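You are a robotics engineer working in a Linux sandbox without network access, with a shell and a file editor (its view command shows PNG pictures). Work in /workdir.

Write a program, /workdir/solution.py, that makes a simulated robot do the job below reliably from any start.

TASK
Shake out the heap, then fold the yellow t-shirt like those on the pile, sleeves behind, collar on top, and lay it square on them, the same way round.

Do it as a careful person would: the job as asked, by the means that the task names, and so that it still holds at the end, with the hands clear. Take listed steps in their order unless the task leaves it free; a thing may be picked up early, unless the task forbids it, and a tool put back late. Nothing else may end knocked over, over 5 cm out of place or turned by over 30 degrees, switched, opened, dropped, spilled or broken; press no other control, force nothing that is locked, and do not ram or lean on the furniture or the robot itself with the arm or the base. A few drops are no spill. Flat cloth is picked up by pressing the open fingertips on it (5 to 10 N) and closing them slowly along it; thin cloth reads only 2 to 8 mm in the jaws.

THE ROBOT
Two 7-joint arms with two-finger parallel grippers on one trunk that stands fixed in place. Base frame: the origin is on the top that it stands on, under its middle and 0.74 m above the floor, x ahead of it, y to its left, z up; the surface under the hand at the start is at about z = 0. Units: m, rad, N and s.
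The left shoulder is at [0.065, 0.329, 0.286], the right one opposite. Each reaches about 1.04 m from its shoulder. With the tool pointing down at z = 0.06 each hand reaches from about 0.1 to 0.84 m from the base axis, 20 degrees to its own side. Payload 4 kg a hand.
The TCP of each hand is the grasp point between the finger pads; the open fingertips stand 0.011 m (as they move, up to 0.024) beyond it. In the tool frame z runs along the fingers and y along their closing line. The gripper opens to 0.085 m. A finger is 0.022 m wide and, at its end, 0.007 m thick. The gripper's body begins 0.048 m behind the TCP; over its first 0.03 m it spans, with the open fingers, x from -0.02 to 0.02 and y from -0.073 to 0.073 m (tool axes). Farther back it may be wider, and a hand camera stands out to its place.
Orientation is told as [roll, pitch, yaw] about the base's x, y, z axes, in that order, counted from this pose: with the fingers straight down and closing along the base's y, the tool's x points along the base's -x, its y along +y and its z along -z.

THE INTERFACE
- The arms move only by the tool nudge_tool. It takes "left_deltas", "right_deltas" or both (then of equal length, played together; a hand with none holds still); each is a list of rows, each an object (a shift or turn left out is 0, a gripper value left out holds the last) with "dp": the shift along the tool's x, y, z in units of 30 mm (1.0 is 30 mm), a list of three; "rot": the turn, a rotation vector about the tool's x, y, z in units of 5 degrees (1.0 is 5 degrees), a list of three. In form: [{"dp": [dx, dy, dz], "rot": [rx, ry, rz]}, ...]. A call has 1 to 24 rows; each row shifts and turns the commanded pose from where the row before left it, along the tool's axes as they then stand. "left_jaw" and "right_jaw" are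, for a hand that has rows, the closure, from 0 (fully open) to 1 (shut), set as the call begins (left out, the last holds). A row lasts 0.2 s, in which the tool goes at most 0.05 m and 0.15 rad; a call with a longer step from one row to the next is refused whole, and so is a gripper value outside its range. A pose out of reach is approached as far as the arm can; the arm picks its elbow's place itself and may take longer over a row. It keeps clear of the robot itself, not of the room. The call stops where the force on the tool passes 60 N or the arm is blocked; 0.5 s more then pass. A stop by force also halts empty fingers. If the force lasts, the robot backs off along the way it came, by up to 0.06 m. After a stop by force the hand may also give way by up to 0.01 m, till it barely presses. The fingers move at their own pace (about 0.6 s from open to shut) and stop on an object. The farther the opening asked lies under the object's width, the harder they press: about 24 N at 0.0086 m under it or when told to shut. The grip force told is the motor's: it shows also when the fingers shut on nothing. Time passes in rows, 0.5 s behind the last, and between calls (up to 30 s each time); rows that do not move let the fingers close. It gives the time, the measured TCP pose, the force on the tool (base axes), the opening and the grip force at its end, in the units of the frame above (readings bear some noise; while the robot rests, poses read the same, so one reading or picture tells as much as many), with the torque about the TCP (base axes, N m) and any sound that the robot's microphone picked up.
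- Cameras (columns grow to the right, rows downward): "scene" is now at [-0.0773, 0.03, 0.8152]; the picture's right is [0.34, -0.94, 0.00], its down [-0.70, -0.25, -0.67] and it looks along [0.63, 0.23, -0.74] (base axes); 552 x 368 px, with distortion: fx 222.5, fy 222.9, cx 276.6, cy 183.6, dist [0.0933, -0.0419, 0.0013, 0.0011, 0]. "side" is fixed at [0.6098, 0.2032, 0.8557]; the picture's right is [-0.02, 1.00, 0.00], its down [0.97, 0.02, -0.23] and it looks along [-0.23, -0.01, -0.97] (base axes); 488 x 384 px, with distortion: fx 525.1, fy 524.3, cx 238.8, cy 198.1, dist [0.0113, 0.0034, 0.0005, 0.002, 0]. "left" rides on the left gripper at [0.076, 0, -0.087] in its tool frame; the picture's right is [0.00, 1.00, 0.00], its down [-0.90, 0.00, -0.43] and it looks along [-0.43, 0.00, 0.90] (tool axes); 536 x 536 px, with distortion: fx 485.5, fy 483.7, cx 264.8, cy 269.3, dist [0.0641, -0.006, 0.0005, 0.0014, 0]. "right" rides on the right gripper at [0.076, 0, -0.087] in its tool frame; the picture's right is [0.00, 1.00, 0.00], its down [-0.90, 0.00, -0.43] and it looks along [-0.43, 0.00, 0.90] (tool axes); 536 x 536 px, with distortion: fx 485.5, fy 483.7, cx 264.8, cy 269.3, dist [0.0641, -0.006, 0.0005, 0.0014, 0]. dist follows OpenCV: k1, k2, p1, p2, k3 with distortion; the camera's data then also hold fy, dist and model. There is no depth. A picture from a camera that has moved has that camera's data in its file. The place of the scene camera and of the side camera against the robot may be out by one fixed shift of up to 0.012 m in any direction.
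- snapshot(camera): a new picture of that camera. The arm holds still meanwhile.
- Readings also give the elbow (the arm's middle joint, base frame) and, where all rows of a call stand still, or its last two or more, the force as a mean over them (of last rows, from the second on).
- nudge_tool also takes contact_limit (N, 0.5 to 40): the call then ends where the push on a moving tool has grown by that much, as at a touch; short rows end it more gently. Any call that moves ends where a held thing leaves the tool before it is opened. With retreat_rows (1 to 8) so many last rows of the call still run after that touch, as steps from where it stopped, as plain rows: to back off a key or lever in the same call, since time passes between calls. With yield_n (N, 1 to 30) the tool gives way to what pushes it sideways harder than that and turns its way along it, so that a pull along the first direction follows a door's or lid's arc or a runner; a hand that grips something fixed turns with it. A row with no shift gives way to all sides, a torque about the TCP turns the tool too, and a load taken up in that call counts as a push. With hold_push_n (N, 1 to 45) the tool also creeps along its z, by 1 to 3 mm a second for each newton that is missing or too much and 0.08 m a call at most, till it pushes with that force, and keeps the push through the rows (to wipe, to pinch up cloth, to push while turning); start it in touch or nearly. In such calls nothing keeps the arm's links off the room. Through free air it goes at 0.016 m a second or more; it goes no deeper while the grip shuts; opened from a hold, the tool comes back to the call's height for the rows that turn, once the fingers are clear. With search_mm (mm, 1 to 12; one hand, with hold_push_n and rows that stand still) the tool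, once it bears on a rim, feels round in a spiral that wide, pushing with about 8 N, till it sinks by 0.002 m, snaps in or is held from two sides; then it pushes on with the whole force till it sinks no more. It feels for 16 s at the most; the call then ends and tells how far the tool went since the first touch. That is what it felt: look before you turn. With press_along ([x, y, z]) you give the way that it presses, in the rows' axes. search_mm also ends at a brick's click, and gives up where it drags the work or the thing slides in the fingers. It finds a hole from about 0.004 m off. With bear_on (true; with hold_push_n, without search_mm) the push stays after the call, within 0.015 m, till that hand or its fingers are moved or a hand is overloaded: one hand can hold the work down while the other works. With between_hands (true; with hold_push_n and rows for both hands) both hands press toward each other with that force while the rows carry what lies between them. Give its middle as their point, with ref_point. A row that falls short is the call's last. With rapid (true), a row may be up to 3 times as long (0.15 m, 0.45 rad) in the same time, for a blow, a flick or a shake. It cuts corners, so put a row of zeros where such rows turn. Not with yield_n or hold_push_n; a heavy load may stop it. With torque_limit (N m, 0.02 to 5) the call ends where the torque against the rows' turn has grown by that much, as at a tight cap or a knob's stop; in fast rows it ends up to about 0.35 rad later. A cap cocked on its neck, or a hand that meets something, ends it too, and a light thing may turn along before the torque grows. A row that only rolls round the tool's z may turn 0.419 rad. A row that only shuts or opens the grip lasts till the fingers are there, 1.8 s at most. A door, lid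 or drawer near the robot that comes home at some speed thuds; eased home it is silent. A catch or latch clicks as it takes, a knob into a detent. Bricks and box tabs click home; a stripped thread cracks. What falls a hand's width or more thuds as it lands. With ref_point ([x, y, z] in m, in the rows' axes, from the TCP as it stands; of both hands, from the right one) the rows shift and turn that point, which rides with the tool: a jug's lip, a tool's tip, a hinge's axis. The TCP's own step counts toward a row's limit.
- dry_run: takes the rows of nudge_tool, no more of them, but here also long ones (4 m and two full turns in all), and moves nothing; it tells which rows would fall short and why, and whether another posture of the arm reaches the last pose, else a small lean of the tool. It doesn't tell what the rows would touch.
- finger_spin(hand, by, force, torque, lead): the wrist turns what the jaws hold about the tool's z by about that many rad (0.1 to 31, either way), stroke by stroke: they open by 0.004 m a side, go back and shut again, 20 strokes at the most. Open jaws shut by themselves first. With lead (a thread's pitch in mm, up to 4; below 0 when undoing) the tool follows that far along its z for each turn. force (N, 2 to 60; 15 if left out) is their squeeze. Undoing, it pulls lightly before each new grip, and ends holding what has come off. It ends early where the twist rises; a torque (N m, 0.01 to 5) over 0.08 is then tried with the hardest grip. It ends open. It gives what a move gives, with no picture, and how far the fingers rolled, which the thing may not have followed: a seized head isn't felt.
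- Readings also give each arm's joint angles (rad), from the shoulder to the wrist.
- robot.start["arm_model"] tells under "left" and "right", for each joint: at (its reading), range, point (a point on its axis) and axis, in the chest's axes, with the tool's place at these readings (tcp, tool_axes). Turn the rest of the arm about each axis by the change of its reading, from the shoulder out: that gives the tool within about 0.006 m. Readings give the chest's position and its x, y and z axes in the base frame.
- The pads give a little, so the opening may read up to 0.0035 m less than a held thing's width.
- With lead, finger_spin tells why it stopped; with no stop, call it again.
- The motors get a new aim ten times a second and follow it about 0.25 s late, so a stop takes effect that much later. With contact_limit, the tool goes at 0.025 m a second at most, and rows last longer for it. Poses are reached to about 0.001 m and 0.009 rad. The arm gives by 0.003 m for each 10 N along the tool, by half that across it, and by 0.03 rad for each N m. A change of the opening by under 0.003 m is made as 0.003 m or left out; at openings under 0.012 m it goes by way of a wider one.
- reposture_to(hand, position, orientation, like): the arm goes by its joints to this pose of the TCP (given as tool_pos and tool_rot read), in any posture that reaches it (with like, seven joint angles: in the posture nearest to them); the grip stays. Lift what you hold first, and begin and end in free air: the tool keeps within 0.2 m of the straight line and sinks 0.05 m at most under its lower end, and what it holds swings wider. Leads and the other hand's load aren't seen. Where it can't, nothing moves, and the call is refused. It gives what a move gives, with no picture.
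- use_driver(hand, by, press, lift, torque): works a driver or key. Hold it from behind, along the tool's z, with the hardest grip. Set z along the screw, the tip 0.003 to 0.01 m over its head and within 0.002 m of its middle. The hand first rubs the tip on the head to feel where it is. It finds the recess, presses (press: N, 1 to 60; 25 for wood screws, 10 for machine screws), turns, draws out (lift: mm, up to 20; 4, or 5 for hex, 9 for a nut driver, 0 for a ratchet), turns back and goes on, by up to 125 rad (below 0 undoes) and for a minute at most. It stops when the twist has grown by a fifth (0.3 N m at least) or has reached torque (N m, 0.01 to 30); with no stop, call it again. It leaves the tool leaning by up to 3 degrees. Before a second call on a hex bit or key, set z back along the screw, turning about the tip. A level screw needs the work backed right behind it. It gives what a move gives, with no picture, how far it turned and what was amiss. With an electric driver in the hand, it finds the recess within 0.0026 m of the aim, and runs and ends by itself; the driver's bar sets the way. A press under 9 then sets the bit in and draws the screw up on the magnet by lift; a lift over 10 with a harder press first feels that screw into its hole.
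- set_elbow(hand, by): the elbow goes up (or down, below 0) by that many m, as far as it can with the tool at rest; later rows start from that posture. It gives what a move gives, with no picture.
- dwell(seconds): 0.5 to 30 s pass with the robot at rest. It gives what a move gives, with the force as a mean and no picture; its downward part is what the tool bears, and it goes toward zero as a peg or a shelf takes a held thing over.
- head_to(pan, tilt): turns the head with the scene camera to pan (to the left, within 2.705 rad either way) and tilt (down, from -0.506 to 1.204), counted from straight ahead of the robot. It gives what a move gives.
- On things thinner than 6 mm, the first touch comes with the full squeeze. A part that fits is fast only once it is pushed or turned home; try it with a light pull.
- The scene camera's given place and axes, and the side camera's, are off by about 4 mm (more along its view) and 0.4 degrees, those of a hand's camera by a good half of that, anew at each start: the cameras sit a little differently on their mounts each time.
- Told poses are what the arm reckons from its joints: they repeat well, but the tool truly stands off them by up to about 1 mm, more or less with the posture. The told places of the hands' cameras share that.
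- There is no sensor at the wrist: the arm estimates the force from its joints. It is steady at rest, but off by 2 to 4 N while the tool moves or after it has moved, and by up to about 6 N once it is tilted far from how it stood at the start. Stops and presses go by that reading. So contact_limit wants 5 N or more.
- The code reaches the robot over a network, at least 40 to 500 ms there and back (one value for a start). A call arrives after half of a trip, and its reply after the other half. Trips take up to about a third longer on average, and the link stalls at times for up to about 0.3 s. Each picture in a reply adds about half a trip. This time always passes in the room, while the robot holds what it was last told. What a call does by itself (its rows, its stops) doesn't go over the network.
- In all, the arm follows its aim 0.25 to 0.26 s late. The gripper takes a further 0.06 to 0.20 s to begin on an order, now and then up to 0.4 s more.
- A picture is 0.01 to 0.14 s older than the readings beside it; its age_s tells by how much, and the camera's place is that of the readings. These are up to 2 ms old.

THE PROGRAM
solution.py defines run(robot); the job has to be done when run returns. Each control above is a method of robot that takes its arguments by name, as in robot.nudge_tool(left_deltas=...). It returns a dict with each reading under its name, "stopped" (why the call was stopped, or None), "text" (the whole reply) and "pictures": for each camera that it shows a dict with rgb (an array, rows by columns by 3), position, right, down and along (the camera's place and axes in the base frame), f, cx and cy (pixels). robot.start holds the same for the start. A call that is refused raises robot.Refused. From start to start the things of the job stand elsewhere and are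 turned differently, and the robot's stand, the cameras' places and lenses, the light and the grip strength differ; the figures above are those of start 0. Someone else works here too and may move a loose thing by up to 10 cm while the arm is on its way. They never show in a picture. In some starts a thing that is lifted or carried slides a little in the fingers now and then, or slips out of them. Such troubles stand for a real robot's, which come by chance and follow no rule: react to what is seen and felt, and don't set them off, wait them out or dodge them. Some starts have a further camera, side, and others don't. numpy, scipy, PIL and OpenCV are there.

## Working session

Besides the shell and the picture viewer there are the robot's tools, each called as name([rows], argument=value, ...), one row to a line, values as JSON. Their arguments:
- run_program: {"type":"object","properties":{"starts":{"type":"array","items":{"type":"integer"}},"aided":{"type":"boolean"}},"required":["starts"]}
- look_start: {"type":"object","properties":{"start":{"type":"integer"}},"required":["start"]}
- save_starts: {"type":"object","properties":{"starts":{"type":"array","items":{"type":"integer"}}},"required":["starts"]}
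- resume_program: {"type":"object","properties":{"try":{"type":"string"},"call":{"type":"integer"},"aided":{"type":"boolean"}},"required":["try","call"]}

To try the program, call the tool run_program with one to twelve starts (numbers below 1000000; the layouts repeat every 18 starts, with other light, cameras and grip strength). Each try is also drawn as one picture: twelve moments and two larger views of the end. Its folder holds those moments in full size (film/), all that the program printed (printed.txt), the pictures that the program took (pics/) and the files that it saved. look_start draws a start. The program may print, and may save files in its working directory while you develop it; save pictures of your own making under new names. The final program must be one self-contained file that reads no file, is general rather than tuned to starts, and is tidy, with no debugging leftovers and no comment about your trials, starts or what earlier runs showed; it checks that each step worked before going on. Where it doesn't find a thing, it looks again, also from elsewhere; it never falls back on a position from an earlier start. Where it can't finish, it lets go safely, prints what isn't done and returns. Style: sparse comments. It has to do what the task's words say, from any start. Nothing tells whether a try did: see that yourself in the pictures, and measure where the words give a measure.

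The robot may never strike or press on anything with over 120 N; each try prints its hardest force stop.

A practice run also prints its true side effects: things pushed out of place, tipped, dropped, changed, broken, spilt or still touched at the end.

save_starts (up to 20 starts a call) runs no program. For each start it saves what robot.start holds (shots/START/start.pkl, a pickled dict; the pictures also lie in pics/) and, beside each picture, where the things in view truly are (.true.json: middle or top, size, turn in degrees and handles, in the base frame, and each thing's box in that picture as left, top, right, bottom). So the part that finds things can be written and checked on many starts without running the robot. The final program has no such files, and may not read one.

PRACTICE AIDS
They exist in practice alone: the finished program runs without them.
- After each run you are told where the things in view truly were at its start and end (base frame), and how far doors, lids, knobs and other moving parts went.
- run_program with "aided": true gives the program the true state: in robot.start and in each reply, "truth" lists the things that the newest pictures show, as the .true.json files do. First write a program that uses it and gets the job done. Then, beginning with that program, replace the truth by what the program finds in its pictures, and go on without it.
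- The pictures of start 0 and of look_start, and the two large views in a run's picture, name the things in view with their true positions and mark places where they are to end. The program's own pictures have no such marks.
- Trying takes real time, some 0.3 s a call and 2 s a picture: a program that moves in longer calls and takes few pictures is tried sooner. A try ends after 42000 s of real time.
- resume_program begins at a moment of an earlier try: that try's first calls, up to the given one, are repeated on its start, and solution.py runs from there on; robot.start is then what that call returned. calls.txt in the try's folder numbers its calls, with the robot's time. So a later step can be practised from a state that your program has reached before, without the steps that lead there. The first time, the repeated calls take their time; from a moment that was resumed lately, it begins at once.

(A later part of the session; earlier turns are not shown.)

run_program(starts=[15,33,51,69,87,105,123,141,159,177,195,213], aided=true)

```text
start 15: the program ran to its end; ended at 110 s after 56 calls; force stops 0; side effects: none; picture: runs/006_start15/film.png
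truly, at the start (base frame, m): yellow t-shirt middle [0.576, 0.07, 0.032], its own corners (two of the hem, then the upper outer ends) [[0.498, 0.061, 0.001], [0.569, 0.073, 0.001], [0.631, -0.025, 0.001], [0.517, 0.144, 0.001]], the middle of its top edge [0.662, 0.052, 0.005], 21% lying open; purple towel middle [0.598, 0.323, 0.016], its own corners [[0.53, 0.197, 0.001], [0.693, 0.219, 0.012], [0.653, 0.426, 0.001], [0.509, 0.428, 0.001]], 29% lying open; folded blue t-shirt middle [0.37, -0.275, 0.041], turned -65.0 degrees; folded red t-shirt middle [0.373, -0.282, 0.02], turned -66.0 degrees; washing board middle [0.371, -0.277, 0.005], turned -66.0 degrees
truly, at the end (base frame, m): yellow t-shirt middle [0.402, 0.099, 0.008], its own corners (two of the hem, then the upper outer ends) [[0.589, 0.24, 0.013], [0.574, -0.071, 0.002], [0.279, -0.11, 0.017], [0.359, 0.288, 0.009]], the middle of its top edge [0.431, 0.08, 0.006], 64% lying open; noodle machine crank middle [0.424, 0.844, 0.187], turned to 0.0 degrees (shut 0.0, open 360.0); folded blue t-shirt middle [0.37, -0.275, 0.041], turned -65.0 degrees; folded red t-shirt middle [0.373, -0.282, 0.02], turned -66.0 degrees; washing board middle [0.371, -0.277, 0.005], turned -66.0 degrees
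truly, parts that move: noodle machine crank turns from 0 (shut) to 360 (open) degrees: 0 at the start, 0 to 0 on the way, 0 at the end
hort by 0.022 m and 0.07 rad)
      l [0.4273, 0.1713, 0.1467] e[0, 0, 0] yaw272 lean[0, 0] F[-0.5, -0.1, 1.7] w0.0 g22.2 q[1.28, 0.95, 1.58, 1.94, -0.98, 1.37, -1.0]
      r [0.432, -0.0319, 0.1538] e[0, 0, 0] yaw-92 lean[0, 1] F[0.5, -0.9, -0.5] w0.0 g22.4 q[3.06, -1.1, 1.61, 1.67, 1.1, 1.48, -0.02]
   truth {'centre': [0.402, 0.099, 0.008], 'top_z': 0.035, 'own_corners': [[0.589, 0.24, 0.013], [0.574, -0.071, 0.002], [0.279, -0.11, 0.017], [0.359, 0.288, 0.009]], 'lies_open': 0.64, 'neck': [0.431, 0.08, 0.006]}
[97.4|1822] lay right hand out of reach, approached as far as the arm can: row 9 (row 9: joint 1 at its end (1 is at the shoulder); short by 0.029 m and 0.035 rad)
      l [0.6597, 0.112, 0.4537] e[0, 0, 0] yaw259 lean[22, -6] F[-1.5, -1.1, 0.8] w0.0 g22.5 q[0.81, 0.77, 1.52, 0.74, -1.07, 1.73, -1.33]
      r [0.6102, -0.0655, 0.4315] e[0, 0, 0] yaw-100 lean[20, 7] F[0.8, -0.9, 0.2] w0.0 g22.7 q[3.06, -0.8, 1.58, 0.92, 1.13, 1.71, 0.46]
[99.0|1825] open
      l [0.6595, 0.1119, 0.4631] e[0, 0, 0] yaw259 lean[22, -6] F[-0.9, -1.1, 1.3] w0.03 g0.1 q[0.79, 0.76, 1.51, 0.7, -1.07, 1.75, -1.35]
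      r [0.611, -0.0676, 0.4388] e[1, -2, -2] yaw-100 lean[20, 7] F[0.7, -1.3, 0.4] w0.03 g0.1 q[3.06, -0.79, 1.57, 0.9, 1.12, 1.72, 0.47]
[101.8|1831] away right hand out of reach, approached as far as the arm can: row 8 (row 8: joint 1 at its end (1 is at the shoulder); short by 0.032 m and 0.0 rad)
      l [0.4, 0.1582, 0.2361] e[0, 0, 0] yaw259 lean[6, 5] F[-1.7, -1.0, 0.4] w0.03 g0.0 q[1.56, 0.85, 1.82, 1.9, -0.79, 1.4, -0.96]
      r [0.378, -0.0186, 0.2437] e[0, 0, 0] yaw-101 lean[21, 4] F[0.7, 0.0, 0.0] w0.03 g0.1 q[3.06, -0.65, 1.6, 1.95, 1.09, 1.26, -0.44]
[103.8|1837] look
      l [0.4022, 0.2237, 0.4444] e[1, 0, 0] yaw180 lean[0, -6] F[0.2, 0.5, 0.8] w0.0853 g0.1 q[1.25, 0.17, 1.28, 1.35, -0.27, 1.74, -0.01]
      r [0.4011, -0.0822, 0.445] e[0, -1, 1] yaw-180 lean[0, 6] F[0.8, -0.7, -0.3] w0.0853 g0.1 q[2.85, -0.49, 1.67, 1.19, 0.45, 1.77, -1.03]
[108.5|1848] aside
      l [0.3503, 0.5496, 0.3239] e[0, 0, 0] yaw180 lean[0, 0] F[-0.5, 0.9, 0.1] w0.0853 g0.2 q[0.39, 0.28, 1.34, 1.68, -0.28, 1.4, 0.99]
      r [0.3496, -0.549, 0.3241] e[0, 1, 0] yaw-180 lean[0, 0] F[0.4, 0.6, 0.3] w0.0853 g0.0 q[1.48, -0.76, 1.29, 1.68, 0.73, 1.69, -0.2]
   truth {'centre': [0.402, 0.099, 0.008], 'top_z': 0.035, 'own_corners': [[0.589, 0.24, 0.013], [0.574, -0.071, 0.002], [0.279, -0.11, 0.017], [0.359, 0.288, 0.009]], 'lies_open': 0.64, 'neck': [0.431, 0.08, 0.006]}

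start 33: the program ran to its end; ended at 93 s after 56 calls; force stops 0; side effects: none; picture: runs/006_start33/film.png
truly, at the start (base frame, m): yellow t-shirt middle [0.576, 0.07, 0.032], its own corners (two of the hem, then the upper outer ends) [[0.498, 0.061, 0.001], [0.569, 0.073, 0.001], [0.631, -0.025, 0.001], [0.517, 0.144, 0.001]], the middle of its top edge [0.662, 0.052, 0.005], 21% lying open; folded blue t-shirt middle [0.37, -0.275, 0.041], turned -65.0 degrees; folded red t-shirt middle [0.373, -0.282, 0.02], turned -66.0 degrees; purple towel middle [0.598, 0.323, 0.016], its own corners [[0.53, 0.197, 0.001], [0.693, 0.219, 0.012], [0.653, 0.426, 0.001], [0.509, 0.428, 0.001]], 29% lying open; washing board middle [0.371, -0.277, 0.005], turned -66.0 degrees
truly, at the end (base frame, m): yellow t-shirt middle [0.306, -0.025, 0.025], its own corners (two of the hem, then the upper outer ends) [[0.437, -0.147, 0.014], [0.414, -0.005, 0.002], [0.369, -0.097, 0.001], [0.268, 0.045, 0.011]], the middle of its top edge [0.336, -0.047, 0.008], 24% lying open; noodle machine crank middle [0.424, 0.844, 0.187], turned to 0.0 degrees (shut 0.0, open 360.0); folded blue t-shirt middle [0.37, -0.275, 0.041], turned -65.0 degrees; folded red t-shirt middle [0.373, -0.282, 0.02], turned -66.0 degrees; washing board middle [0.371, -0.277, 0.005], turned -66.0 degrees
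truly, parts that move: noodle machine crank turns from 0 (shut) to 360 (open) degrees: 0 at the start, 0 to 0 on the way, 0 at the end
]
      r [0.3496, 0.1383, 0.0289] e[1, 2, 3] yaw-88 lean[0, 0] F[0.1, -1.8, 8.2] w0.0036 g9.0 q[1.15, 0.88, 0.25, 1.47, -0.26, 0.82, 0.79]
[78.3|1879] lift
      l [0.413, 0.1838, 0.4872] e[1, 1, 2] yaw259 lean[26, -11] F[0.9, -1.1, 0.0] w0.0 g25.2 q[1.78, 0.58, 2.41, 1.58, -0.8, 1.67, -0.94]
      r [0.3724, -0.0455, 0.4844] e[1, -1, -3] yaw-101 lean[21, 20] F[-0.6, 0.4, -1.2] w0.0032 g8.1 q[1.16, -0.1, 0.38, 1.5, 0.05, 1.24, 0.6]
   truth {'centre': [0.384, -0.044, 0.338], 'top_z': 0.466, 'own_corners': [[0.45, -0.119, 0.197], [0.43, -0.019, 0.233], [0.388, -0.093, 0.25], [0.331, -0.005, 0.369]], 'lies_open': 0.13, 'neck': [0.349, -0.059, 0.275]}
[84.8|2072] lay right hand out of reach, approached as far as the arm can: row 22 (row 22: the arm would meet the robot's body; short by 0.01 m and 0.052 rad)
      l [0.2329, 0.2087, 0.0416] e[0, 0, 0] yaw259 lean[3, 18] F[1.4, -0.4, 1.5] w0.0 g25.2 q[1.73, 0.85, 1.17, 2.47, -0.88, 0.64, -1.23]
      r [0.1908, -0.0011, 0.0404] e[0, 0, 0] yaw-101 lean[25, -2] F[0.5, 0.6, 0.7] w0.0032 g8.0 q[2.09, 0.75, 0.74, 2.25, -0.13, 0.29, -0.01]
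[85.9|2098] open
      l [0.2329, 0.2084, 0.0505] e[0, 0, 0] yaw259 lean[3, 18] F[0.8, -0.8, 1.5] w0.03 g0.1 q[1.75, 0.83, 1.21, 2.46, -0.83, 0.66, -1.25]
      r [0.1903, -0.0004, 0.0498] e[-1, 1, 0] yaw-101 lean[25, -2] F[-0.3, -0.5, -0.2] w0.03 g0.2 q[2.11, 0.73, 0.76, 2.24, -0.11, 0.32, -0.01]
[87.4|2110] away
      l [0.2063, 0.2181, 0.1746] e[0, 0, 0] yaw259 lean[0, 5] F[0.6, -1.6, 2.4] w0.03 g0.1 q[2.3, 0.42, 2.0, 2.43, -0.36, 0.96, -1.42]
      r [0.1645, 0.005, 0.1741] e[0, 0, 0] yaw-101 lean[0, 0] F[1.0, 0.0, -1.4] w0.03 g0.0 q[1.77, 0.3, 0.64, 2.03, -0.24, 0.88, 0.39]
[90.0|2116] look
      l [0.4018, 0.2243, 0.4439] e[1, 1, 0] yaw180 lean[0, -6] F[1.3, -1.4, 0.9] w0.0853 g0.0 q[2.58, -0.11, 2.31, 1.35, -0.02, 1.7, -0.26]
      r [0.4021, -0.0804, 0.4442] e[1, 1, 0] yaw-180 lean[0, 6] F[1.6, -0.7, -2.3] w0.0853 g0.0 q[1.28, 0.32, 1.1, 1.18, -0.4, 1.77, -0.29]
[93.1|2126] aside
      l [0.351, 0.5499, 0.3224] e[1, 0, -1] yaw180 lean[0, 0] F[-0.3, -1.8, 2.2] w0.0853 g0.0 q[1.95, -0.15, 2.58, 1.68, 0.08, 1.34, 0.62]
      r [0.3529, -0.5494, 0.3232] e[3, 1, -1] yaw-180 lean[0, 0] F[1.2, 0.1, -1.4] w0.0853 g0.0 q[1.45, -0.33, 1.81, 1.68, 0.32, 1.4, 0.32]
   truth {'centre': [0.306, -0.025, 0.025], 'top_z': 0.068, 'own_corners': [[0.437, -0.147, 0.014], [0.414, -0.005, 0.002], [0.369, -0.097, 0.001], [0.268, 0.045, 0.011]], 'lies_open': 0.24, 'neck': [0.336, -0.047, 0.008]}

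start 51: the program ran to its end; ended at 114 s after 57 calls; force stops 0; side effects: none; picture: runs/006_start51/film.png
truly, at the start (base frame, m): yellow t-shirt middle [0.576, 0.07, 0.032], its own corners (two of the hem, then the upper outer ends) [[0.498, 0.061, 0.001], [0.569, 0.073, 0.001], [0.631, -0.025, 0.001], [0.517, 0.144, 0.001]], the middle of its top edge [0.662, 0.052, 0.005], 21% lying open; folded blue t-shirt middle [0.37, -0.275, 0.041], turned -65.0 degrees; folded red t-shirt middle [0.373, -0.282, 0.02], turned -66.0 degrees; washing board middle [0.371, -0.277, 0.005], turned -66.0 degrees; purple towel middle [0.598, 0.323, 0.016], its own corners [[0.53, 0.197, 0.001], [0.693, 0.219, 0.012], [0.653, 0.426, 0.001], [0.509, 0.428, 0.001]], 29% lying open
truly, at the end (base frame, m): yellow t-shirt middle [0.253, 0.052, 0.013], its own corners (two of the hem, then the upper outer ends) [[0.44, 0.061, 0.002], [0.303, -0.032, 0.002], [0.157, -0.134, 0.007], [0.283, 0.26, 0.012]], the middle of its top edge [0.193, 0.072, 0.002], 42% lying open; noodle machine crank middle [0.424, 0.844, 0.187], turned to 0.0 degrees (shut 0.0, open 360.0); folded blue t-shirt middle [0.379, -0.277, 0.041], turned -68.0 degrees; folded red t-shirt middle [0.383, -0.281, 0.02], turned -69.0 degrees; washing board middle [0.38, -0.279, 0.005], turned -69.0 degrees
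truly, parts that move: noodle machine crank turns from 0 (shut) to 360 (open) degrees: 0 at the start, 0 to 0 on the way, 0 at the end
.2026, 0.4845] e[0, 0, 0] yaw259 lean[27, -10] F[-2.2, 0.4, -2.4] w0.0007 g33.1 q[1.94, 0.49, 2.42, 1.6, -0.68, 1.54, -1.0]
      r [0.368, -0.0632, 0.4845] e[0, 1, -3] yaw-101 lean[22, 19] F[-0.9, 1.1, -0.2] w0.0049 g32.6 q[1.31, -0.15, 0.48, 1.53, 0.13, 1.25, 0.55]
   truth {'centre': [0.392, 0.024, 0.397], 'top_z': 0.488, 'own_corners': [[0.438, 0.037, 0.231], [0.391, -0.055, 0.324], [0.407, -0.133, 0.39], [0.388, 0.222, 0.415]], 'lies_open': 0.23, 'neck': [0.338, 0.027, 0.396]}
[96.9|1909] lay
      l [0.4734, 0.1893, 0.2527] e[0, 0, 0] yaw259 lean[7, -2] F[-1.2, 0.6, -0.7] w0.0007 g32.3 q[1.26, 0.64, 1.52, 1.76, -0.72, 1.29, -0.98]
      r [0.4199, -0.0662, 0.2525] e[0, 1, -1] yaw-101 lean[16, 3] F[0.0, 1.2, 0.3] w0.0049 g32.5 q[1.36, 0.26, 0.78, 1.86, -0.08, 0.83, 0.81]
[102.8|2012] lay
      l [0.2204, 0.2262, 0.0317] e[0, 0, 0] yaw259 lean[11, 29] F[0.1, -0.6, 0.0] w0.0007 g33.2 q[1.8, 0.87, 0.9, 2.46, -0.49, 0.47, -1.9]
      r [0.1654, -0.0158, 0.0298] e[1, 2, 0] yaw-101 lean[28, 0] F[0.1, 2.0, 5.0] w0.0049 g32.9 q[2.14, 0.76, 0.62, 2.31, 0.37, 0.23, -0.64]
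[104.2|2040] open
      l [0.2203, 0.2263, 0.0416] e[0, 0, 1] yaw259 lean[11, 29] F[0.0, 0.1, -2.4] w0.0301 g0.0 q[1.82, 0.85, 0.94, 2.46, -0.46, 0.5, -1.9]
      r [0.1645, -0.0161, 0.0372] e[0, 2, -2] yaw-101 lean[28, 1] F[-1.1, 1.3, 0.4] w0.0297 g0.1 q[2.15, 0.73, 0.63, 2.32, 0.37, 0.24, -0.64]
[107.1|2068] away
      l [0.2103, 0.2379, 0.1752] e[0, 0, 0] yaw259 lean[0, 6] F[-1.2, 1.0, -2.4] w0.0301 g0.1 q[1.95, -0.23, 1.11, 2.45, 0.34, 0.91, -2.46]
      r [0.1621, -0.0128, 0.1725] e[2, 2, -1] yaw-101 lean[0, 0] F[-1.8, 0.7, -0.1] w0.0297 g0.1 q[1.3, 0.24, 0.06, 2.07, -0.02, 0.83, 0.14]
[109.4|2073] look
      l [0.4018, 0.2233, 0.4438] e[1, 0, 0] yaw180 lean[0, -6] F[-2.1, -0.4, -2.3] w0.0851 g0.0 q[2.44, -0.72, 1.11, 1.35, 0.67, 1.96, -1.09]
      r [0.4016, -0.0813, 0.4426] e[0, 0, -2] yaw-180 lean[0, 6] F[-2.6, 1.3, -0.6] w0.0847 g0.1 q[0.91, 0.23, 0.48, 1.18, -0.2, 1.7, -0.47]
[113.3|2088] aside
      l [0.3513, 0.5499, 0.3235] e[1, 0, 0] yaw180 lean[0, 0] F[-0.5, -1.2, -0.6] w0.0851 g0.0 q[1.68, -1.06, 1.0, 1.67, 0.93, 2.0, -0.5]
      r [0.3495, -0.5483, 0.3217] e[-1, 2, -2] yaw-180 lean[0, 0] F[-1.0, 1.8, 0.1] w0.0847 g0.1 q[0.19, 0.18, 1.02, 1.69, -0.17, 1.36, 0.85]
   truth {'centre': [0.253, 0.052, 0.013], 'top_z': 0.043, 'own_corners': [[0.44, 0.061, 0.002], [0.303, -0.032, 0.002], [0.157, -0.134, 0.007], [0.283, 0.26, 0.012]], 'lies_open': 0.42, 'neck': [0.193, 0.072, 0.002]}

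start 69: the program ran to its end; ended at 110 s after 55 calls; force stops 0; side effects: none; picture: runs/006_start69/film.png
truly, at the start (base frame, m): yellow t-shirt middle [0.576, 0.07, 0.032], its own corners (two of the hem, then the upper outer ends) [[0.498, 0.061, 0.001], [0.569, 0.073, 0.001], [0.631, -0.025, 0.001], [0.517, 0.144, 0.001]], the middle of its top edge [0.662, 0.052, 0.005], 21% lying open; folded blue t-shirt middle [0.37, -0.275, 0.041], turned -65.0 degrees; folded red t-shirt middle [0.373, -0.282, 0.02], turned -66.0 degrees; washing board middle [0.371, -0.277, 0.005], turned -66.0 degrees; purple towel middle [0.598, 0.323, 0.016], its own corners [[0.53, 0.197, 0.001], [0.693, 0.219, 0.012], [0.653, 0.426, 0.001], [0.509, 0.428, 0.001]], 29% lying open
truly, at the end (base frame, m): yellow t-shirt middle [0.381, 0.166, 0.016], its own corners (two of the hem, then the upper outer ends) [[0.341, 0.206, 0.002], [0.561, 0.136, 0.021], [0.567, 0.136, 0.001], [0.298, 0.179, 0.001]], the middle of its top edge [0.399, 0.09, 0.004], 34% lying open; noodle machine crank middle [0.424, 0.844, 0.187], turned to 0.0 degrees (shut 0.0, open 360.0); folded blue t-shirt middle [0.351, -0.269, 0.041], turned -65.0 degrees; folded red t-shirt middle [0.354, -0.276, 0.02], turned -67.0 degrees; washing board middle [0.353, -0.272, 0.005], turned -66.0 degrees
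truly, parts that move: noodle machine crank turns from 0 (shut) to 360 (open) degrees: 0 at the start, 0 to 0 on the way, 0 at the end
1.76]
      r [0.2696, -0.1843, 0.0337] e[1, 1, 3] yaw-104 lean[-1, -4] F[0.2, -0.4, 12.3] w0.0 g19.3 q[1.07, 0.56, 0.55, 2.43, -0.72, 0.35, 1.43]
[90.0|1882] lift
      l [0.4126, 0.183, 0.4839] e[1, 0, 0] yaw245 lean[26, -11] F[-0.2, 1.0, 0.0] w0.0033 g25.0 q[1.44, -0.3, 0.7, 1.59, 0.35, 1.31, -1.86]
      r [0.3731, -0.0449, 0.4874] e[1, 0, 0] yaw-115 lean[21, 19] F[-0.1, -0.2, 0.8] w0.0 g19.3 q[1.62, -0.14, 0.74, 1.5, 0.16, 1.26, 0.26]
   truth {'centre': [0.415, 0.155, 0.281], 'top_z': 0.475, 'own_corners': [[0.403, 0.198, 0.284], [0.464, 0.142, 0.114], [0.421, 0.144, 0.073], [0.389, 0.189, 0.325]], 'lies_open': 0.13, 'neck': [0.341, 0.149, 0.228]}
[98.2|1992] lay right hand out of reach, approached as far as the arm can: row 23 (row 23: the arm would meet the other arm; short by 0.015 m and 0.087 rad)
      l [0.2185, 0.2084, 0.0313] e[0, 0, 0] yaw245 lean[5, 23] F[2.7, -0.2, 1.5] w0.0033 g24.4 q[1.71, 0.8, 0.91, 2.44, -0.62, 0.51, -1.43]
      r [0.1802, 0.001, 0.0383] e[0, 0, 0] yaw-115 lean[29, -1] F[0.7, -1.4, 1.2] w0.0 g19.6 q[2.07, 0.73, 0.57, 2.25, 0.44, 0.31, -0.91]
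[99.5|2013] open
      l [0.2186, 0.2085, 0.0395] e[0, 0, -1] yaw245 lean[5, 23] F[0.8, 1.6, -2.0] w0.03 g0.1 q[1.73, 0.78, 0.95, 2.44, -0.58, 0.53, -1.44]
      r [0.1801, 0.0009, 0.0474] e[0, 0, 0] yaw-115 lean[29, -1] F[1.4, 0.4, -0.8] w0.03 g0.0 q[2.07, 0.7, 0.57, 2.25, 0.44, 0.34, -0.9]
[102.1|2026] away
      l [0.207, 0.2181, 0.1746] e[1, 0, 0] yaw245 lean[0, 6] F[-0.6, -0.9, -1.1] w0.03 g0.0 q[2.58, 0.2, 2.06, 2.42, -0.11, 0.86, -1.57]
      r [0.1645, 0.0045, 0.1738] e[0, 0, 0] yaw-116 lean[0, 0] F[0.2, 1.4, 0.0] w0.03 g0.1 q[1.28, 0.27, 0.01, 2.02, -0.0, 0.85, -0.14]
[105.2|2032] look
      l [0.4022, 0.221, 0.4433] e[1, -2, -1] yaw180 lean[0, -5] F[-0.8, 0.2, -0.2] w0.0851 g0.2 q[2.61, -0.11, 2.32, 1.34, -0.01, 1.7, -0.28]
      r [0.4005, -0.0807, 0.4439] e[-1, 1, 0] yaw-180 lean[0, 6] F[-0.3, -1.3, 0.0] w0.0851 g0.0 q[0.84, 0.23, 0.38, 1.18, -0.17, 1.71, -0.5]
[109.0|2043] aside
      l [0.3519, 0.5484, 0.3235] e[2, -2, 0] yaw180 lean[0, 0] F[0.2, -0.1, -0.1] w0.0851 g0.1 q[2.02, -0.14, 2.66, 1.67, 0.07, 1.35, 0.63]
      r [0.3498, -0.5493, 0.323] e[0, 1, -1] yaw-180 lean[0, 0] F[0.7, -1.3, -0.6] w0.0851 g0.1 q[0.14, 0.18, 0.96, 1.68, -0.15, 1.36, 0.84]
   truth {'centre': [0.381, 0.166, 0.016], 'top_z': 0.043, 'own_corners': [[0.341, 0.206, 0.002], [0.561, 0.136, 0.021], [0.567, 0.136, 0.001], [0.298, 0.179, 0.001]], 'lies_open': 0.34, 'neck': [0.399, 0.09, 0.004]}

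start 87: the program ran to its end; ended at 100 s after 55 calls; force stops 0; side effects: none; picture: runs/006_start87/film.png
truly, at the start (base frame, m): yellow t-shirt middle [0.576, 0.07, 0.032], its own corners (two of the hem, then the upper outer ends) [[0.498, 0.061, 0.001], [0.569, 0.074, 0.001], [0.631, -0.025, 0.001], [0.517, 0.144, 0.001]], the middle of its top edge [0.662, 0.052, 0.005], 21% lying open; folded blue t-shirt middle [0.37, -0.275, 0.041], turned -65.0 degrees; folded red t-shirt middle [0.373, -0.282, 0.02], turned -66.0 degrees; washing board middle [0.371, -0.277, 0.005], turned -66.0 degrees; purple towel middle [0.598, 0.324, 0.016], its own corners [[0.53, 0.197, 0.001], [0.693, 0.219, 0.012], [0.653, 0.426, 0.001], [0.509, 0.428, 0.001]], 29% lying open
truly, at the end (base frame, m): yellow t-shirt middle [0.398, 0.101, 0.008], its own corners (two of the hem, then the upper outer ends) [[0.591, 0.227, 0.02], [0.562, -0.077, 0.002], [0.294, -0.108, 0.001], [0.364, 0.28, 0.021]], the middle of its top edge [0.422, 0.086, 0.006], 62% lying open; noodle machine crank middle [0.424, 0.844, 0.187], turned to 0.0 degrees (shut 0.0, open 360.0); folded blue t-shirt middle [0.37, -0.275, 0.041], turned -65.0 degrees; folded red t-shirt middle [0.373, -0.282, 0.02], turned -66.0 degrees; washing board middle [0.371, -0.277, 0.005], turned -66.0 degrees
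truly, parts that move: noodle machine crank turns from 0 (shut) to 360 (open) degrees: 0 at the start, 0 to 0 on the way, 0 at the end
87 rad)
      l [0.4281, 0.1747, 0.1463] e[0, 0, 0] yaw266 lean[0, 0] F[1.2, -0.8, -0.8] w0.0 g18.8 q[1.26, 0.92, 1.54, 1.94, -0.96, 1.33, -0.9]
      r [0.4133, -0.0329, 0.1634] e[0, 0, 0] yaw-99 lean[0, 0] F[-0.1, 0.7, 0.2] w0.0 g18.4 q[3.06, -1.05, 1.61, 1.71, 1.06, 1.46, -0.18]
   truth {'centre': [0.398, 0.101, 0.008], 'top_z': 0.04, 'own_corners': [[0.591, 0.227, 0.02], [0.562, -0.077, 0.002], [0.294, -0.108, 0.001], [0.364, 0.28, 0.021]], 'lies_open': 0.62, 'neck': [0.422, 0.086, 0.006]}
[86.2|1588] lay right hand out of reach, approached as far as the arm can: row 9 (row 9: joint 1 at its end (1 is at the shoulder); short by 0.024 m and 0.017 rad)
      l [0.6596, 0.1137, 0.4546] e[0, 0, 0] yaw259 lean[22, -5] F[-1.9, 1.0, -1.6] w0.0 g18.7 q[0.81, 0.76, 1.49, 0.74, -1.04, 1.72, -1.35]
      r [0.6124, -0.0691, 0.4371] e[0, 0, 0] yaw-101 lean[20, 7] F[0.2, 0.8, -0.8] w0.0 g18.5 q[3.06, -0.76, 1.66, 0.91, 1.06, 1.68, 0.48]
[88.4|1593] open
      l [0.6605, 0.1136, 0.4635] e[1, 0, 0] yaw259 lean[22, -5] F[-2.9, -0.1, -2.6] w0.0299 g0.0 q[0.78, 0.75, 1.48, 0.68, -1.04, 1.75, -1.37]
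      r [0.6125, -0.0707, 0.4439] e[0, -2, -2] yaw-101 lean[20, 7] F[0.1, 1.2, -0.4] w0.0299 g0.0 q[3.06, -0.75, 1.65, 0.9, 1.05, 1.68, 0.48]
[91.8|1603] away right hand out of reach, approached as far as the arm can: row 8 (row 8: joint 1 at its end (1 is at the shoulder); short by 0.032 m and 0.0 rad)
      l [0.4006, 0.1616, 0.2355] e[0, 0, 0] yaw259 lean[6, 5] F[-0.3, -0.9, 0.0] w0.0299 g0.1 q[1.55, 0.84, 1.81, 1.9, -0.78, 1.39, -0.97]
      r [0.3782, -0.0178, 0.2467] e[0, 0, 0] yaw-102 lean[21, 4] F[0.3, 0.5, 0.4] w0.0299 g0.0 q[3.06, -0.6, 1.64, 1.94, 1.05, 1.2, -0.42]
[93.9|1610] look
      l [0.4018, 0.2237, 0.445] e[1, 0, 1] yaw180 lean[0, -6] F[-0.8, 0.8, -0.9] w0.0853 g0.1 q[1.26, 0.16, 1.28, 1.35, -0.26, 1.74, -0.02]
      r [0.4007, -0.0821, 0.4444] e[-1, -1, 0] yaw-180 lean[0, 6] F[-0.2, 2.1, 0.0] w0.0853 g0.1 q[2.86, -0.45, 1.74, 1.19, 0.4, 1.75, -0.98]
[98.4|1629] aside
      l [0.3509, 0.5502, 0.3232] e[1, 0, -1] yaw180 lean[0, 0] F[-1.0, 0.3, -1.0] w0.0853 g0.2 q[0.36, 0.28, 1.31, 1.68, -0.27, 1.4, 1.0]
      r [0.3499, -0.5501, 0.3248] e[0, 0, 1] yaw-180 lean[0, 0] F[-1.2, 0.4, -0.3] w0.0853 g0.0 q[1.49, -0.79, 1.26, 1.68, 0.75, 1.71, -0.22]
   truth {'centre': [0.398, 0.101, 0.008], 'top_z': 0.04, 'own_corners': [[0.591, 0.227, 0.02], [0.562, -0.077, 0.002], [0.294, -0.108, 0.001], [0.364, 0.28, 0.021]], 'lies_open': 0.62, 'neck': [0.422, 0.086, 0.006]}

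start 105: the program ran to its end; ended at 104 s after 55 calls; force stops 0; side effects: bc towel was pushed out of place; picture: runs/006_start105/film.png
truly, at the start (base frame, m): yellow t-shirt middle [0.576, 0.07, 0.032], its own corners (two of the hem, then the upper outer ends) [[0.498, 0.061, 0.001], [0.569, 0.074, 0.001], [0.631, -0.025, 0.001], [0.517, 0.144, 0.001]], the middle of its top edge [0.662, 0.052, 0.005], 21% lying open; folded blue t-shirt middle [0.37, -0.275, 0.041], turned -65.0 degrees; folded red t-shirt middle [0.373, -0.282, 0.02], turned -66.0 degrees; washing board middle [0.371, -0.277, 0.005], turned -66.0 degrees; purple towel middle [0.598, 0.324, 0.016], its own corners [[0.53, 0.197, 0.001], [0.693, 0.219, 0.012], [0.653, 0.426, 0.001], [0.509, 0.428, 0.001]], 29% lying open
truly, at the end (base frame, m): yellow t-shirt middle [0.414, 0.142, 0.014], its own corners (two of the hem, then the upper outer ends) [[0.546, 0.154, 0.023], [0.614, 0.062, 0.002], [0.575, 0.121, 0.013], [0.239, 0.223, 0.009]], the middle of its top edge [0.374, 0.209, 0.013], 39% lying open; noodle machine crank middle [0.424, 0.844, 0.187], turned to 0.0 degrees (shut 0.0, open 360.0); folded blue t-shirt middle [0.37, -0.275, 0.041], turned -65.0 degrees; folded red t-shirt middle [0.373, -0.282, 0.02], turned -66.0 degrees; washing board middle [0.371, -0.277, 0.005], turned -66.0 degrees; purple towel middle [0.435, 0.257, 0.011], its own corners [[0.55, 0.155, 0.004], [0.426, 0.157, 0.001], [0.431, 0.224, 0.001], [0.329, 0.291, 0.001]], 29% lying open
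truly, parts that move: noodle machine crank turns from 0 (shut) to 360 (open) degrees: 0 at the start, 0 to 0 on the way, 0 at the end
]
      r [0.3698, 0.0529, 0.0238] e[0, 0, 0] yaw-72 lean[0, 0] F[-0.5, -1.7, 1.2] w0.0 g32.3 q[1.05, 0.8, 0.26, 1.7, -0.3, 0.69, 1.25]
[86.8|2186] lift
      l [0.4106, 0.1833, 0.4839] e[-1, 0, -2] yaw273 lean[26, -11] F[-1.7, 0.4, -0.5] w0.004 g39.8 q[1.72, 0.63, 2.44, 1.6, -0.87, 1.72, -1.13]
      r [0.3708, -0.0455, 0.4875] e[-1, -1, 0] yaw-101 lean[21, 19] F[0.6, -0.1, -1.0] w0.0 g32.0 q[1.16, -0.11, 0.36, 1.5, 0.07, 1.24, 0.58]
   truth {'centre': [0.414, 0.163, 0.271], 'top_z': 0.479, 'own_corners': [[0.505, 0.185, 0.168], [0.422, 0.164, 0.033], [0.381, 0.199, 0.098], [0.428, 0.181, 0.453]], 'lies_open': 0.13, 'neck': [0.459, 0.182, 0.323]}
[93.7|2321] lay right hand out of reach, approached as far as the arm can: row 22 (row 22: the arm would meet the robot's body; short by 0.008 m and 0.052 rad)
      l [0.2321, 0.2079, 0.0376] e[0, 0, 0] yaw273 lean[3, 18] F[0.1, 0.3, 1.3] w0.004 g39.6 q[1.72, 0.85, 1.15, 2.47, -0.9, 0.63, -1.47]
      r [0.1881, -0.0011, 0.0415] e[0, 0, 0] yaw-101 lean[26, -1] F[1.0, -1.3, -1.0] w0.0 g32.1 q[2.1, 0.74, 0.72, 2.25, -0.04, 0.29, -0.11]
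[95.6|2349] open
      l [0.2321, 0.2085, 0.0462] e[0, 1, 0] yaw274 lean[3, 18] F[-1.4, -0.6, 0.3] w0.03 g0.1 q[1.74, 0.84, 1.19, 2.47, -0.86, 0.65, -1.5]
      r [0.1878, -0.001, 0.0504] e[0, 0, 0] yaw-101 lean[26, -1] F[0.4, -1.2, -1.6] w0.03 g0.1 q[2.12, 0.72, 0.74, 2.25, -0.03, 0.32, -0.1]
[97.9|2363] away
      l [0.2068, 0.2183, 0.1753] e[1, 0, 1] yaw273 lean[0, 6] F[-1.1, 1.3, 0.5] w0.03 g0.1 q[2.3, 0.43, 2.0, 2.43, -0.36, 0.96, -1.67]
      r [0.1647, 0.0043, 0.1731] e[0, -1, -1] yaw-101 lean[0, 0] F[-0.8, -0.7, -0.3] w0.03 g0.1 q[1.7, 0.3, 0.54, 2.03, -0.2, 0.87, 0.33]
[100.8|2369] look
      l [0.4019, 0.2226, 0.4449] e[1, -1, 1] yaw180 lean[0, -6] F[-1.6, 0.2, 0.2] w0.0852 g0.2 q[2.59, -0.11, 2.32, 1.34, -0.01, 1.7, -0.27]
      r [0.4008, -0.0817, 0.4446] e[0, 0, 0] yaw-180 lean[0, 6] F[-0.2, -1.7, -1.8] w0.0852 g0.0 q[1.25, 0.29, 1.02, 1.19, -0.35, 1.75, -0.32]
[104.0|2382] aside
      l [0.3516, 0.5496, 0.3248] e[2, 0, 1] yaw180 lean[0, 0] F[-1.2, 0.0, 1.0] w0.0852 g0.0 q[1.95, -0.15, 2.57, 1.66, 0.08, 1.35, 0.62]
      r [0.3489, -0.5505, 0.3226] e[-1, 0, -1] yaw-180 lean[0, 0] F[-1.0, 0.0, -0.9] w0.0852 g0.2 q[0.38, 0.28, 1.34, 1.69, -0.27, 1.4, 0.99]
   truth {'centre': [0.414, 0.142, 0.014], 'top_z': 0.046, 'own_corners': [[0.546, 0.154, 0.023], [0.614, 0.062, 0.002], [0.575, 0.121, 0.013], [0.239, 0.223, 0.009]], 'lies_open': 0.39, 'neck': [0.374, 0.209, 0.013]}

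start 123: the program ran to its end; ended at 116 s after 57 calls; force stops 0; side effects: none; picture: runs/006_start123/film.png
truly, at the start (base frame, m): yellow t-shirt middle [0.576, 0.07, 0.032], its own corners (two of the hem, then the upper outer ends) [[0.498, 0.061, 0.001], [0.569, 0.073, 0.001], [0.631, -0.025, 0.001], [0.517, 0.144, 0.001]], the middle of its top edge [0.662, 0.052, 0.005], 21% lying open; folded blue t-shirt middle [0.37, -0.275, 0.041], turned -65.0 degrees; folded red t-shirt middle [0.373, -0.282, 0.02], turned -66.0 degrees; washing board middle [0.371, -0.277, 0.005], turned -66.0 degrees; purple towel middle [0.598, 0.323, 0.016], its own corners [[0.53, 0.197, 0.001], [0.693, 0.219, 0.012], [0.653, 0.426, 0.001], [0.509, 0.428, 0.001]], 29% lying open
truly, at the end (base frame, m): yellow t-shirt middle [0.344, -0.05, 0.017], its own corners (two of the hem, then the upper outer ends) [[0.337, -0.167, 0.002], [0.576, -0.127, 0.002], [0.231, -0.051, 0.036], [0.362, -0.07, 0.001]], the middle of its top edge [0.218, 0.02, 0.003], 38% lying open; noodle machine crank middle [0.424, 0.844, 0.187], turned to 0.0 degrees (shut 0.0, open 360.0); folded blue t-shirt middle [0.37, -0.275, 0.041], turned -65.0 degrees; folded red t-shirt middle [0.373, -0.282, 0.02], turned -66.0 degrees; washing board middle [0.371, -0.277, 0.005], turned -66.0 degrees
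truly, parts that move: noodle machine crank turns from 0 (shut) to 360 (open) degrees: 0 at the start, 0 to 0 on the way, 0 at the end
l [0.4162, 0.2029, 0.4848] e[1, 1, 0] yaw259 lean[27, -10] F[-0.4, -0.1, -0.5] w0.0 g23.8 q[1.4, -0.31, 0.69, 1.59, 0.37, 1.32, -2.08]
      r [0.3684, -0.064, 0.4875] e[1, 0, 0] yaw-101 lean[22, 19] F[0.3, -1.1, -2.1] w0.0 g23.9 q[1.11, -0.14, 0.33, 1.52, 0.08, 1.25, 0.6]
   truth {'centre': [0.344, -0.05, 0.017], 'top_z': 0.057, 'own_corners': [[0.337, -0.167, 0.002], [0.576, -0.127, 0.002], [0.231, -0.051, 0.036], [0.362, -0.07, 0.001]], 'lies_open': 0.38, 'neck': [0.218, 0.02, 0.004]}
[99.1|1873] lay
      l [0.4732, 0.1893, 0.2519] e[0, 0, -1] yaw259 lean[7, -2] F[-0.4, 0.0, -1.1] w0.0 g24.1 q[1.11, 0.39, 1.08, 1.77, -0.42, 1.08, -1.29]
      r [0.4201, -0.067, 0.2539] e[0, 1, 0] yaw-101 lean[17, 3] F[0.3, -1.6, -0.3] w0.0 g23.9 q[1.21, 0.23, 0.58, 1.86, 0.02, 0.83, 0.71]
[103.9|1892] lay
      l [0.2212, 0.2257, 0.0311] e[1, -1, 0] yaw259 lean[11, 29] F[0.7, -2.0, -0.4] w0.0 g24.1 q[1.8, 0.88, 0.9, 2.45, -0.51, 0.48, -1.88]
      r [0.1657, -0.0169, 0.0294] e[2, 1, -1] yaw-101 lean[28, 0] F[0.6, -2.1, -1.9] w0.0 g24.3 q[2.15, 0.76, 0.64, 2.32, 0.33, 0.22, -0.61]
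[105.4|1902] open
      l [0.2213, 0.2249, 0.0405] e[1, -1, 0] yaw259 lean[11, 29] F[1.1, -0.5, -0.7] w0.03 g0.0 q[1.83, 0.86, 0.94, 2.45, -0.48, 0.51, -1.89]
      r [0.1655, -0.0172, 0.0387] e[1, 1, 0] yaw-101 lean[28, 0] F[-0.8, -1.1, -2.1] w0.03 g0.0 q[2.16, 0.73, 0.64, 2.32, 0.34, 0.24, -0.6]
[108.5|1909] away
      l [0.2114, 0.2371, 0.174] e[1, -1, -1] yaw259 lean[0, 6] F[-1.4, -0.4, -1.1] w0.03 g0.0 q[1.98, -0.23, 1.14, 2.45, 0.35, 0.9, -2.48]
      r [0.1621, -0.014, 0.1736] e[2, 1, 0] yaw-101 lean[0, 0] F[1.8, -1.3, -0.8] w0.03 g0.0 q[1.38, 0.23, 0.15, 2.08, -0.04, 0.82, 0.17]
[110.8|1914] look
      l [0.402, 0.2228, 0.4432] e[1, 0, -1] yaw180 lean[0, -6] F[-1.2, -0.2, -0.8] w0.0851 g0.0 q[2.46, -0.75, 1.07, 1.35, 0.7, 1.98, -1.14]
      r [0.4024, -0.0814, 0.4447] e[1, 0, 0] yaw-180 lean[0, 6] F[0.0, 0.4, -0.7] w0.0851 g0.2 q[0.97, 0.24, 0.58, 1.17, -0.23, 1.72, -0.44]
[114.5|1925] aside
      l [0.3513, 0.5493, 0.3219] e[1, -1, -2] yaw180 lean[0, 0] F[0.0, -1.1, -1.3] w0.0851 g0.0 q[1.67, -1.05, 1.01, 1.68, 0.93, 1.99, -0.5]
      r [0.3507, -0.5501, 0.3228] e[1, 0, -1] yaw-180 lean[0, 0] F[0.8, -1.1, -0.8] w0.0851 g0.0 q[0.23, 0.2, 1.09, 1.68, -0.19, 1.37, 0.89]
   truth {'centre': [0.344, -0.05, 0.017], 'top_z': 0.057, 'own_corners': [[0.337, -0.167, 0.002], [0.576, -0.127, 0.002], [0.231, -0.051, 0.036], [0.362, -0.07, 0.001]], 'lies_open': 0.38, 'neck': [0.218, 0.02, 0.003]}

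start 141: the program ran to its end; ended at 106 s after 54 calls; force stops 0; side effects: none; picture: runs/006_start141/film.png
truly, at the start (base frame, m): yellow t-shirt middle [0.576, 0.07, 0.032], its own corners (two of the hem, then the upper outer ends) [[0.498, 0.061, 0.001], [0.569, 0.073, 0.001], [0.631, -0.025, 0.001], [0.517, 0.144, 0.001]], the middle of its top edge [0.662, 0.052, 0.005], 21% lying open; folded blue t-shirt middle [0.37, -0.275, 0.041], turned -65.0 degrees; folded red t-shirt middle [0.373, -0.282, 0.02], turned -66.0 degrees; purple towel middle [0.598, 0.323, 0.016], its own corners [[0.53, 0.197, 0.001], [0.693, 0.219, 0.012], [0.653, 0.426, 0.001], [0.509, 0.428, 0.001]], 29% lying open; washing board middle [0.371, -0.277, 0.005], turned -66.0 degrees
truly, at the end (base frame, m): yellow t-shirt middle [0.373, 0.066, 0.004], its own corners (two of the hem, then the upper outer ends) [[0.623, 0.185, 0.006], [0.564, -0.121, 0.004], [0.259, -0.078, 0.001], [0.299, 0.244, 0.001]], the middle of its top edge [0.175, 0.095, 0.002], 96% lying open; noodle machine crank middle [0.424, 0.844, 0.187], turned to 0.0 degrees (shut 0.0, open 360.0); folded blue t-shirt middle [0.37, -0.275, 0.041], turned -65.0 degrees; folded red t-shirt middle [0.373, -0.282, 0.02], turned -66.0 degrees; washing board middle [0.371, -0.277, 0.005], turned -66.0 degrees
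truly, parts that move: noodle machine crank turns from 0 (shut) to 360 (open) degrees: 0 at the start, 0 to 0 on the way, 0 at the end
 0.82, -1.46]
      r [0.1851, -0.0151, 0.0263] e[3, 1, 0] yaw-98 lean[1, 5] F[1.1, 1.0, 8.0] w0.0 g18.0 q[1.2, 0.58, 0.04, 2.29, -0.19, 0.19, 0.45]
[86.9|1637] lift
      l [0.4125, 0.1825, 0.4856] e[1, -1, -1] yaw274 lean[26, -11] F[0.6, -0.1, -0.7] w0.0 g17.7 q[-0.91, -0.32, -0.82, 1.54, -0.45, 1.36, -1.58]
      r [0.3716, -0.0448, 0.4842] e[0, 0, -3] yaw-101 lean[21, 19] F[1.4, 0.7, -0.3] w0.0 g17.8 q[1.21, -0.11, 0.4, 1.51, 0.08, 1.23, 0.58]
   truth {'centre': [0.373, 0.066, 0.004], 'top_z': 0.032, 'own_corners': [[0.623, 0.185, 0.006], [0.564, -0.121, 0.004], [0.259, -0.078, 0.001], [0.299, 0.244, 0.001]], 'lies_open': 0.96, 'neck': [0.175, 0.095, 0.002]}
[94.0|1663] lay right hand out of reach, approached as far as the arm can: row 22 (row 22: the arm would meet the robot's body; short by 0.009 m and 0.052 rad)
      l [0.2325, 0.2077, 0.0389] e[0, 0, 0] yaw273 lean[3, 18] F[1.5, 0.8, 1.8] w0.0 g18.2 q[1.0, 0.56, 0.07, 2.44, 0.5, 0.42, -3.06]
      r [0.1891, -0.0011, 0.0403] e[0, 0, 0] yaw-101 lean[25, -1] F[0.7, -0.3, -0.6] w0.0 g17.8 q[2.1, 0.75, 0.74, 2.25, -0.12, 0.29, -0.03]
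[95.4|1674] open
      l [0.2325, 0.2074, 0.0479] e[0, 0, 0] yaw274 lean[3, 18] F[-1.0, 0.0, -0.3] w0.03 g0.1 q[1.04, 0.52, 0.12, 2.44, 0.42, 0.44, -2.96]
      r [0.1899, -0.001, 0.049] e[1, 0, 0] yaw-101 lean[25, -1] F[-0.1, 0.6, -1.9] w0.03 g0.1 q[2.11, 0.73, 0.76, 2.24, -0.1, 0.32, -0.03]
[97.9|1685] away
      l [0.2067, 0.2191, 0.1753] e[0, 1, 1] yaw273 lean[0, 6] F[0.0, -0.1, 1.1] w0.03 g0.0 q[0.9, -0.04, 0.13, 2.4, 0.1, 0.86, -2.46]
      r [0.1643, 0.0048, 0.1731] e[0, 0, -1] yaw-101 lean[0, 0] F[0.0, 1.0, -0.2] w0.03 g0.0 q[1.75, 0.3, 0.6, 2.04, -0.22, 0.87, 0.36]
[101.3|1696] look
      l [0.4025, 0.223, 0.4442] e[1, 0, 0] yaw180 lean[0, -6] F[-1.3, -0.9, 0.9] w0.0852 g0.2 q[2.24, -0.38, 1.52, 1.35, 0.31, 1.74, -0.66]
      r [0.401, -0.0799, 0.4439] e[0, 2, 0] yaw-180 lean[0, 6] F[0.6, -1.1, 0.8] w0.0852 g0.0 q[1.26, 0.31, 1.05, 1.18, -0.37, 1.76, -0.31]
[105.0|1714] aside
      l [0.3516, 0.5497, 0.3236] e[2, 0, 0] yaw180 lean[0, 0] F[-0.3, 0.3, 0.2] w0.0852 g0.0 q[1.5, -0.77, 1.28, 1.68, 0.74, 1.69, -0.2]
      r [0.3518, -0.5487, 0.3258] e[2, 1, 2] yaw-180 lean[0, 0] F[0.2, 0.1, 0.2] w0.0852 g0.1 q[1.42, -0.33, 1.78, 1.68, 0.32, 1.4, 0.32]
   truth {'centre': [0.373, 0.066, 0.004], 'top_z': 0.032, 'own_corners': [[0.623, 0.185, 0.006], [0.564, -0.121, 0.004], [0.259, -0.078, 0.001], [0.299, 0.244, 0.001]], 'lies_open': 0.96, 'neck': [0.175, 0.095, 0.002]}

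start 159: the program ran to its end; ended at 35 s after 20 calls; force stops 0; side effects: none; picture: runs/006_start159/film.png
truly, at the start (base frame, m): yellow t-shirt middle [0.576, 0.07, 0.032], its own corners (two of the hem, then the upper outer ends) [[0.498, 0.061, 0.001], [0.569, 0.073, 0.001], [0.631, -0.025, 0.001], [0.517, 0.144, 0.001]], the middle of its top edge [0.662, 0.052, 0.005], 21% lying open; folded blue t-shirt middle [0.37, -0.275, 0.041], turned -65.0 degrees; folded red t-shirt middle [0.373, -0.282, 0.02], turned -66.0 degrees; washing board middle [0.371, -0.277, 0.005], turned -66.0 degrees; purple towel middle [0.598, 0.323, 0.016], its own corners [[0.53, 0.197, 0.001], [0.693, 0.219, 0.012], [0.653, 0.426, 0.001], [0.509, 0.428, 0.001]], 29% lying open
truly, at the end (base frame, m): yellow t-shirt middle [0.479, 0.081, 0.008], its own corners (two of the hem, then the upper outer ends) [[0.319, 0.272, 0.002], [0.263, -0.022, 0.011], [0.535, -0.155, 0.011], [0.596, 0.226, 0.021]], the middle of its top edge [0.471, 0.084, 0.002], 69% lying open; noodle machine crank middle [0.424, 0.844, 0.187], turned to 0.0 degrees (shut 0.0, open 360.0); folded blue t-shirt middle [0.37, -0.275, 0.041], turned -65.0 degrees; folded red t-shirt middle [0.373, -0.282, 0.02], turned -66.0 degrees; washing board middle [0.371, -0.277, 0.005], turned -66.0 degrees
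truly, parts that move: noodle machine crank turns from 0 (shut) to 360 (open) degrees: 0 at the start, 0 to 0 on the way, 0 at the end
.3 q[1.1, -0.26, 0.35, 1.96, 0.18, 0.92, -1.0]
   truth {'centre': [0.405, 0.097, 0.259], 'top_z': 0.374, 'own_corners': [[0.406, 0.252, 0.079], [0.37, -0.042, 0.061], [0.363, -0.113, 0.363], [0.439, 0.253, 0.35]], 'lies_open': 0.2, 'neck': [0.428, 0.092, 0.24]}
[20.7|925] shake
      l [0.4252, 0.2546, 0.3759] e[0, 0, 0] yaw169 lean[28, -6] F[1.2, -0.1, -1.7] w0.0052 g19.8 q[1.92, 0.5, 2.38, 1.96, -0.69, 1.19, 0.78]
      r [0.3566, -0.1173, 0.3757] e[0, 0, -1] yaw-191 lean[23, 17] F[0.2, -0.4, 1.8] w0.0036 g19.6 q[1.14, -0.26, 0.38, 1.96, 0.2, 0.93, -1.02]
   truth {'centre': [0.407, 0.096, 0.258], 'top_z': 0.375, 'own_corners': [[0.413, 0.252, 0.077], [0.377, -0.046, 0.06], [0.363, -0.113, 0.364], [0.44, 0.253, 0.351]], 'lies_open': 0.18, 'neck': [0.425, 0.092, 0.238]}
[25.7|1126] lay
      l [0.608, 0.2191, 0.0336] e[0, 0, 2] yaw169 lean[-23, 6] F[-0.5, 1.9, 9.0] w0.0052 g20.0 q[0.49, 1.31, 0.98, 0.79, -0.81, 1.74, 0.35]
      r [0.5391, -0.1439, 0.0293] e[0, 0, -2] yaw-191 lean[-28, 6] F[0.6, -1.0, -0.1] w0.0036 g20.0 q[0.39, 1.13, 0.36, 1.03, -0.49, 1.53, -0.2]
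[26.9|1181] open
      l [0.6073, 0.2194, 0.0396] e[0, 1, -1] yaw169 lean[-22, 5] F[1.3, 1.0, -0.1] w0.0299 g0.1 q[0.49, 1.3, 0.98, 0.8, -0.8, 1.74, 0.35]
      r [0.5394, -0.144, 0.0381] e[0, 0, -2] yaw-191 lean[-28, 5] F[-0.1, -0.9, -1.0] w0.0296 g0.1 q[0.39, 1.12, 0.36, 1.02, -0.48, 1.54, -0.2]
[29.1|1225] away
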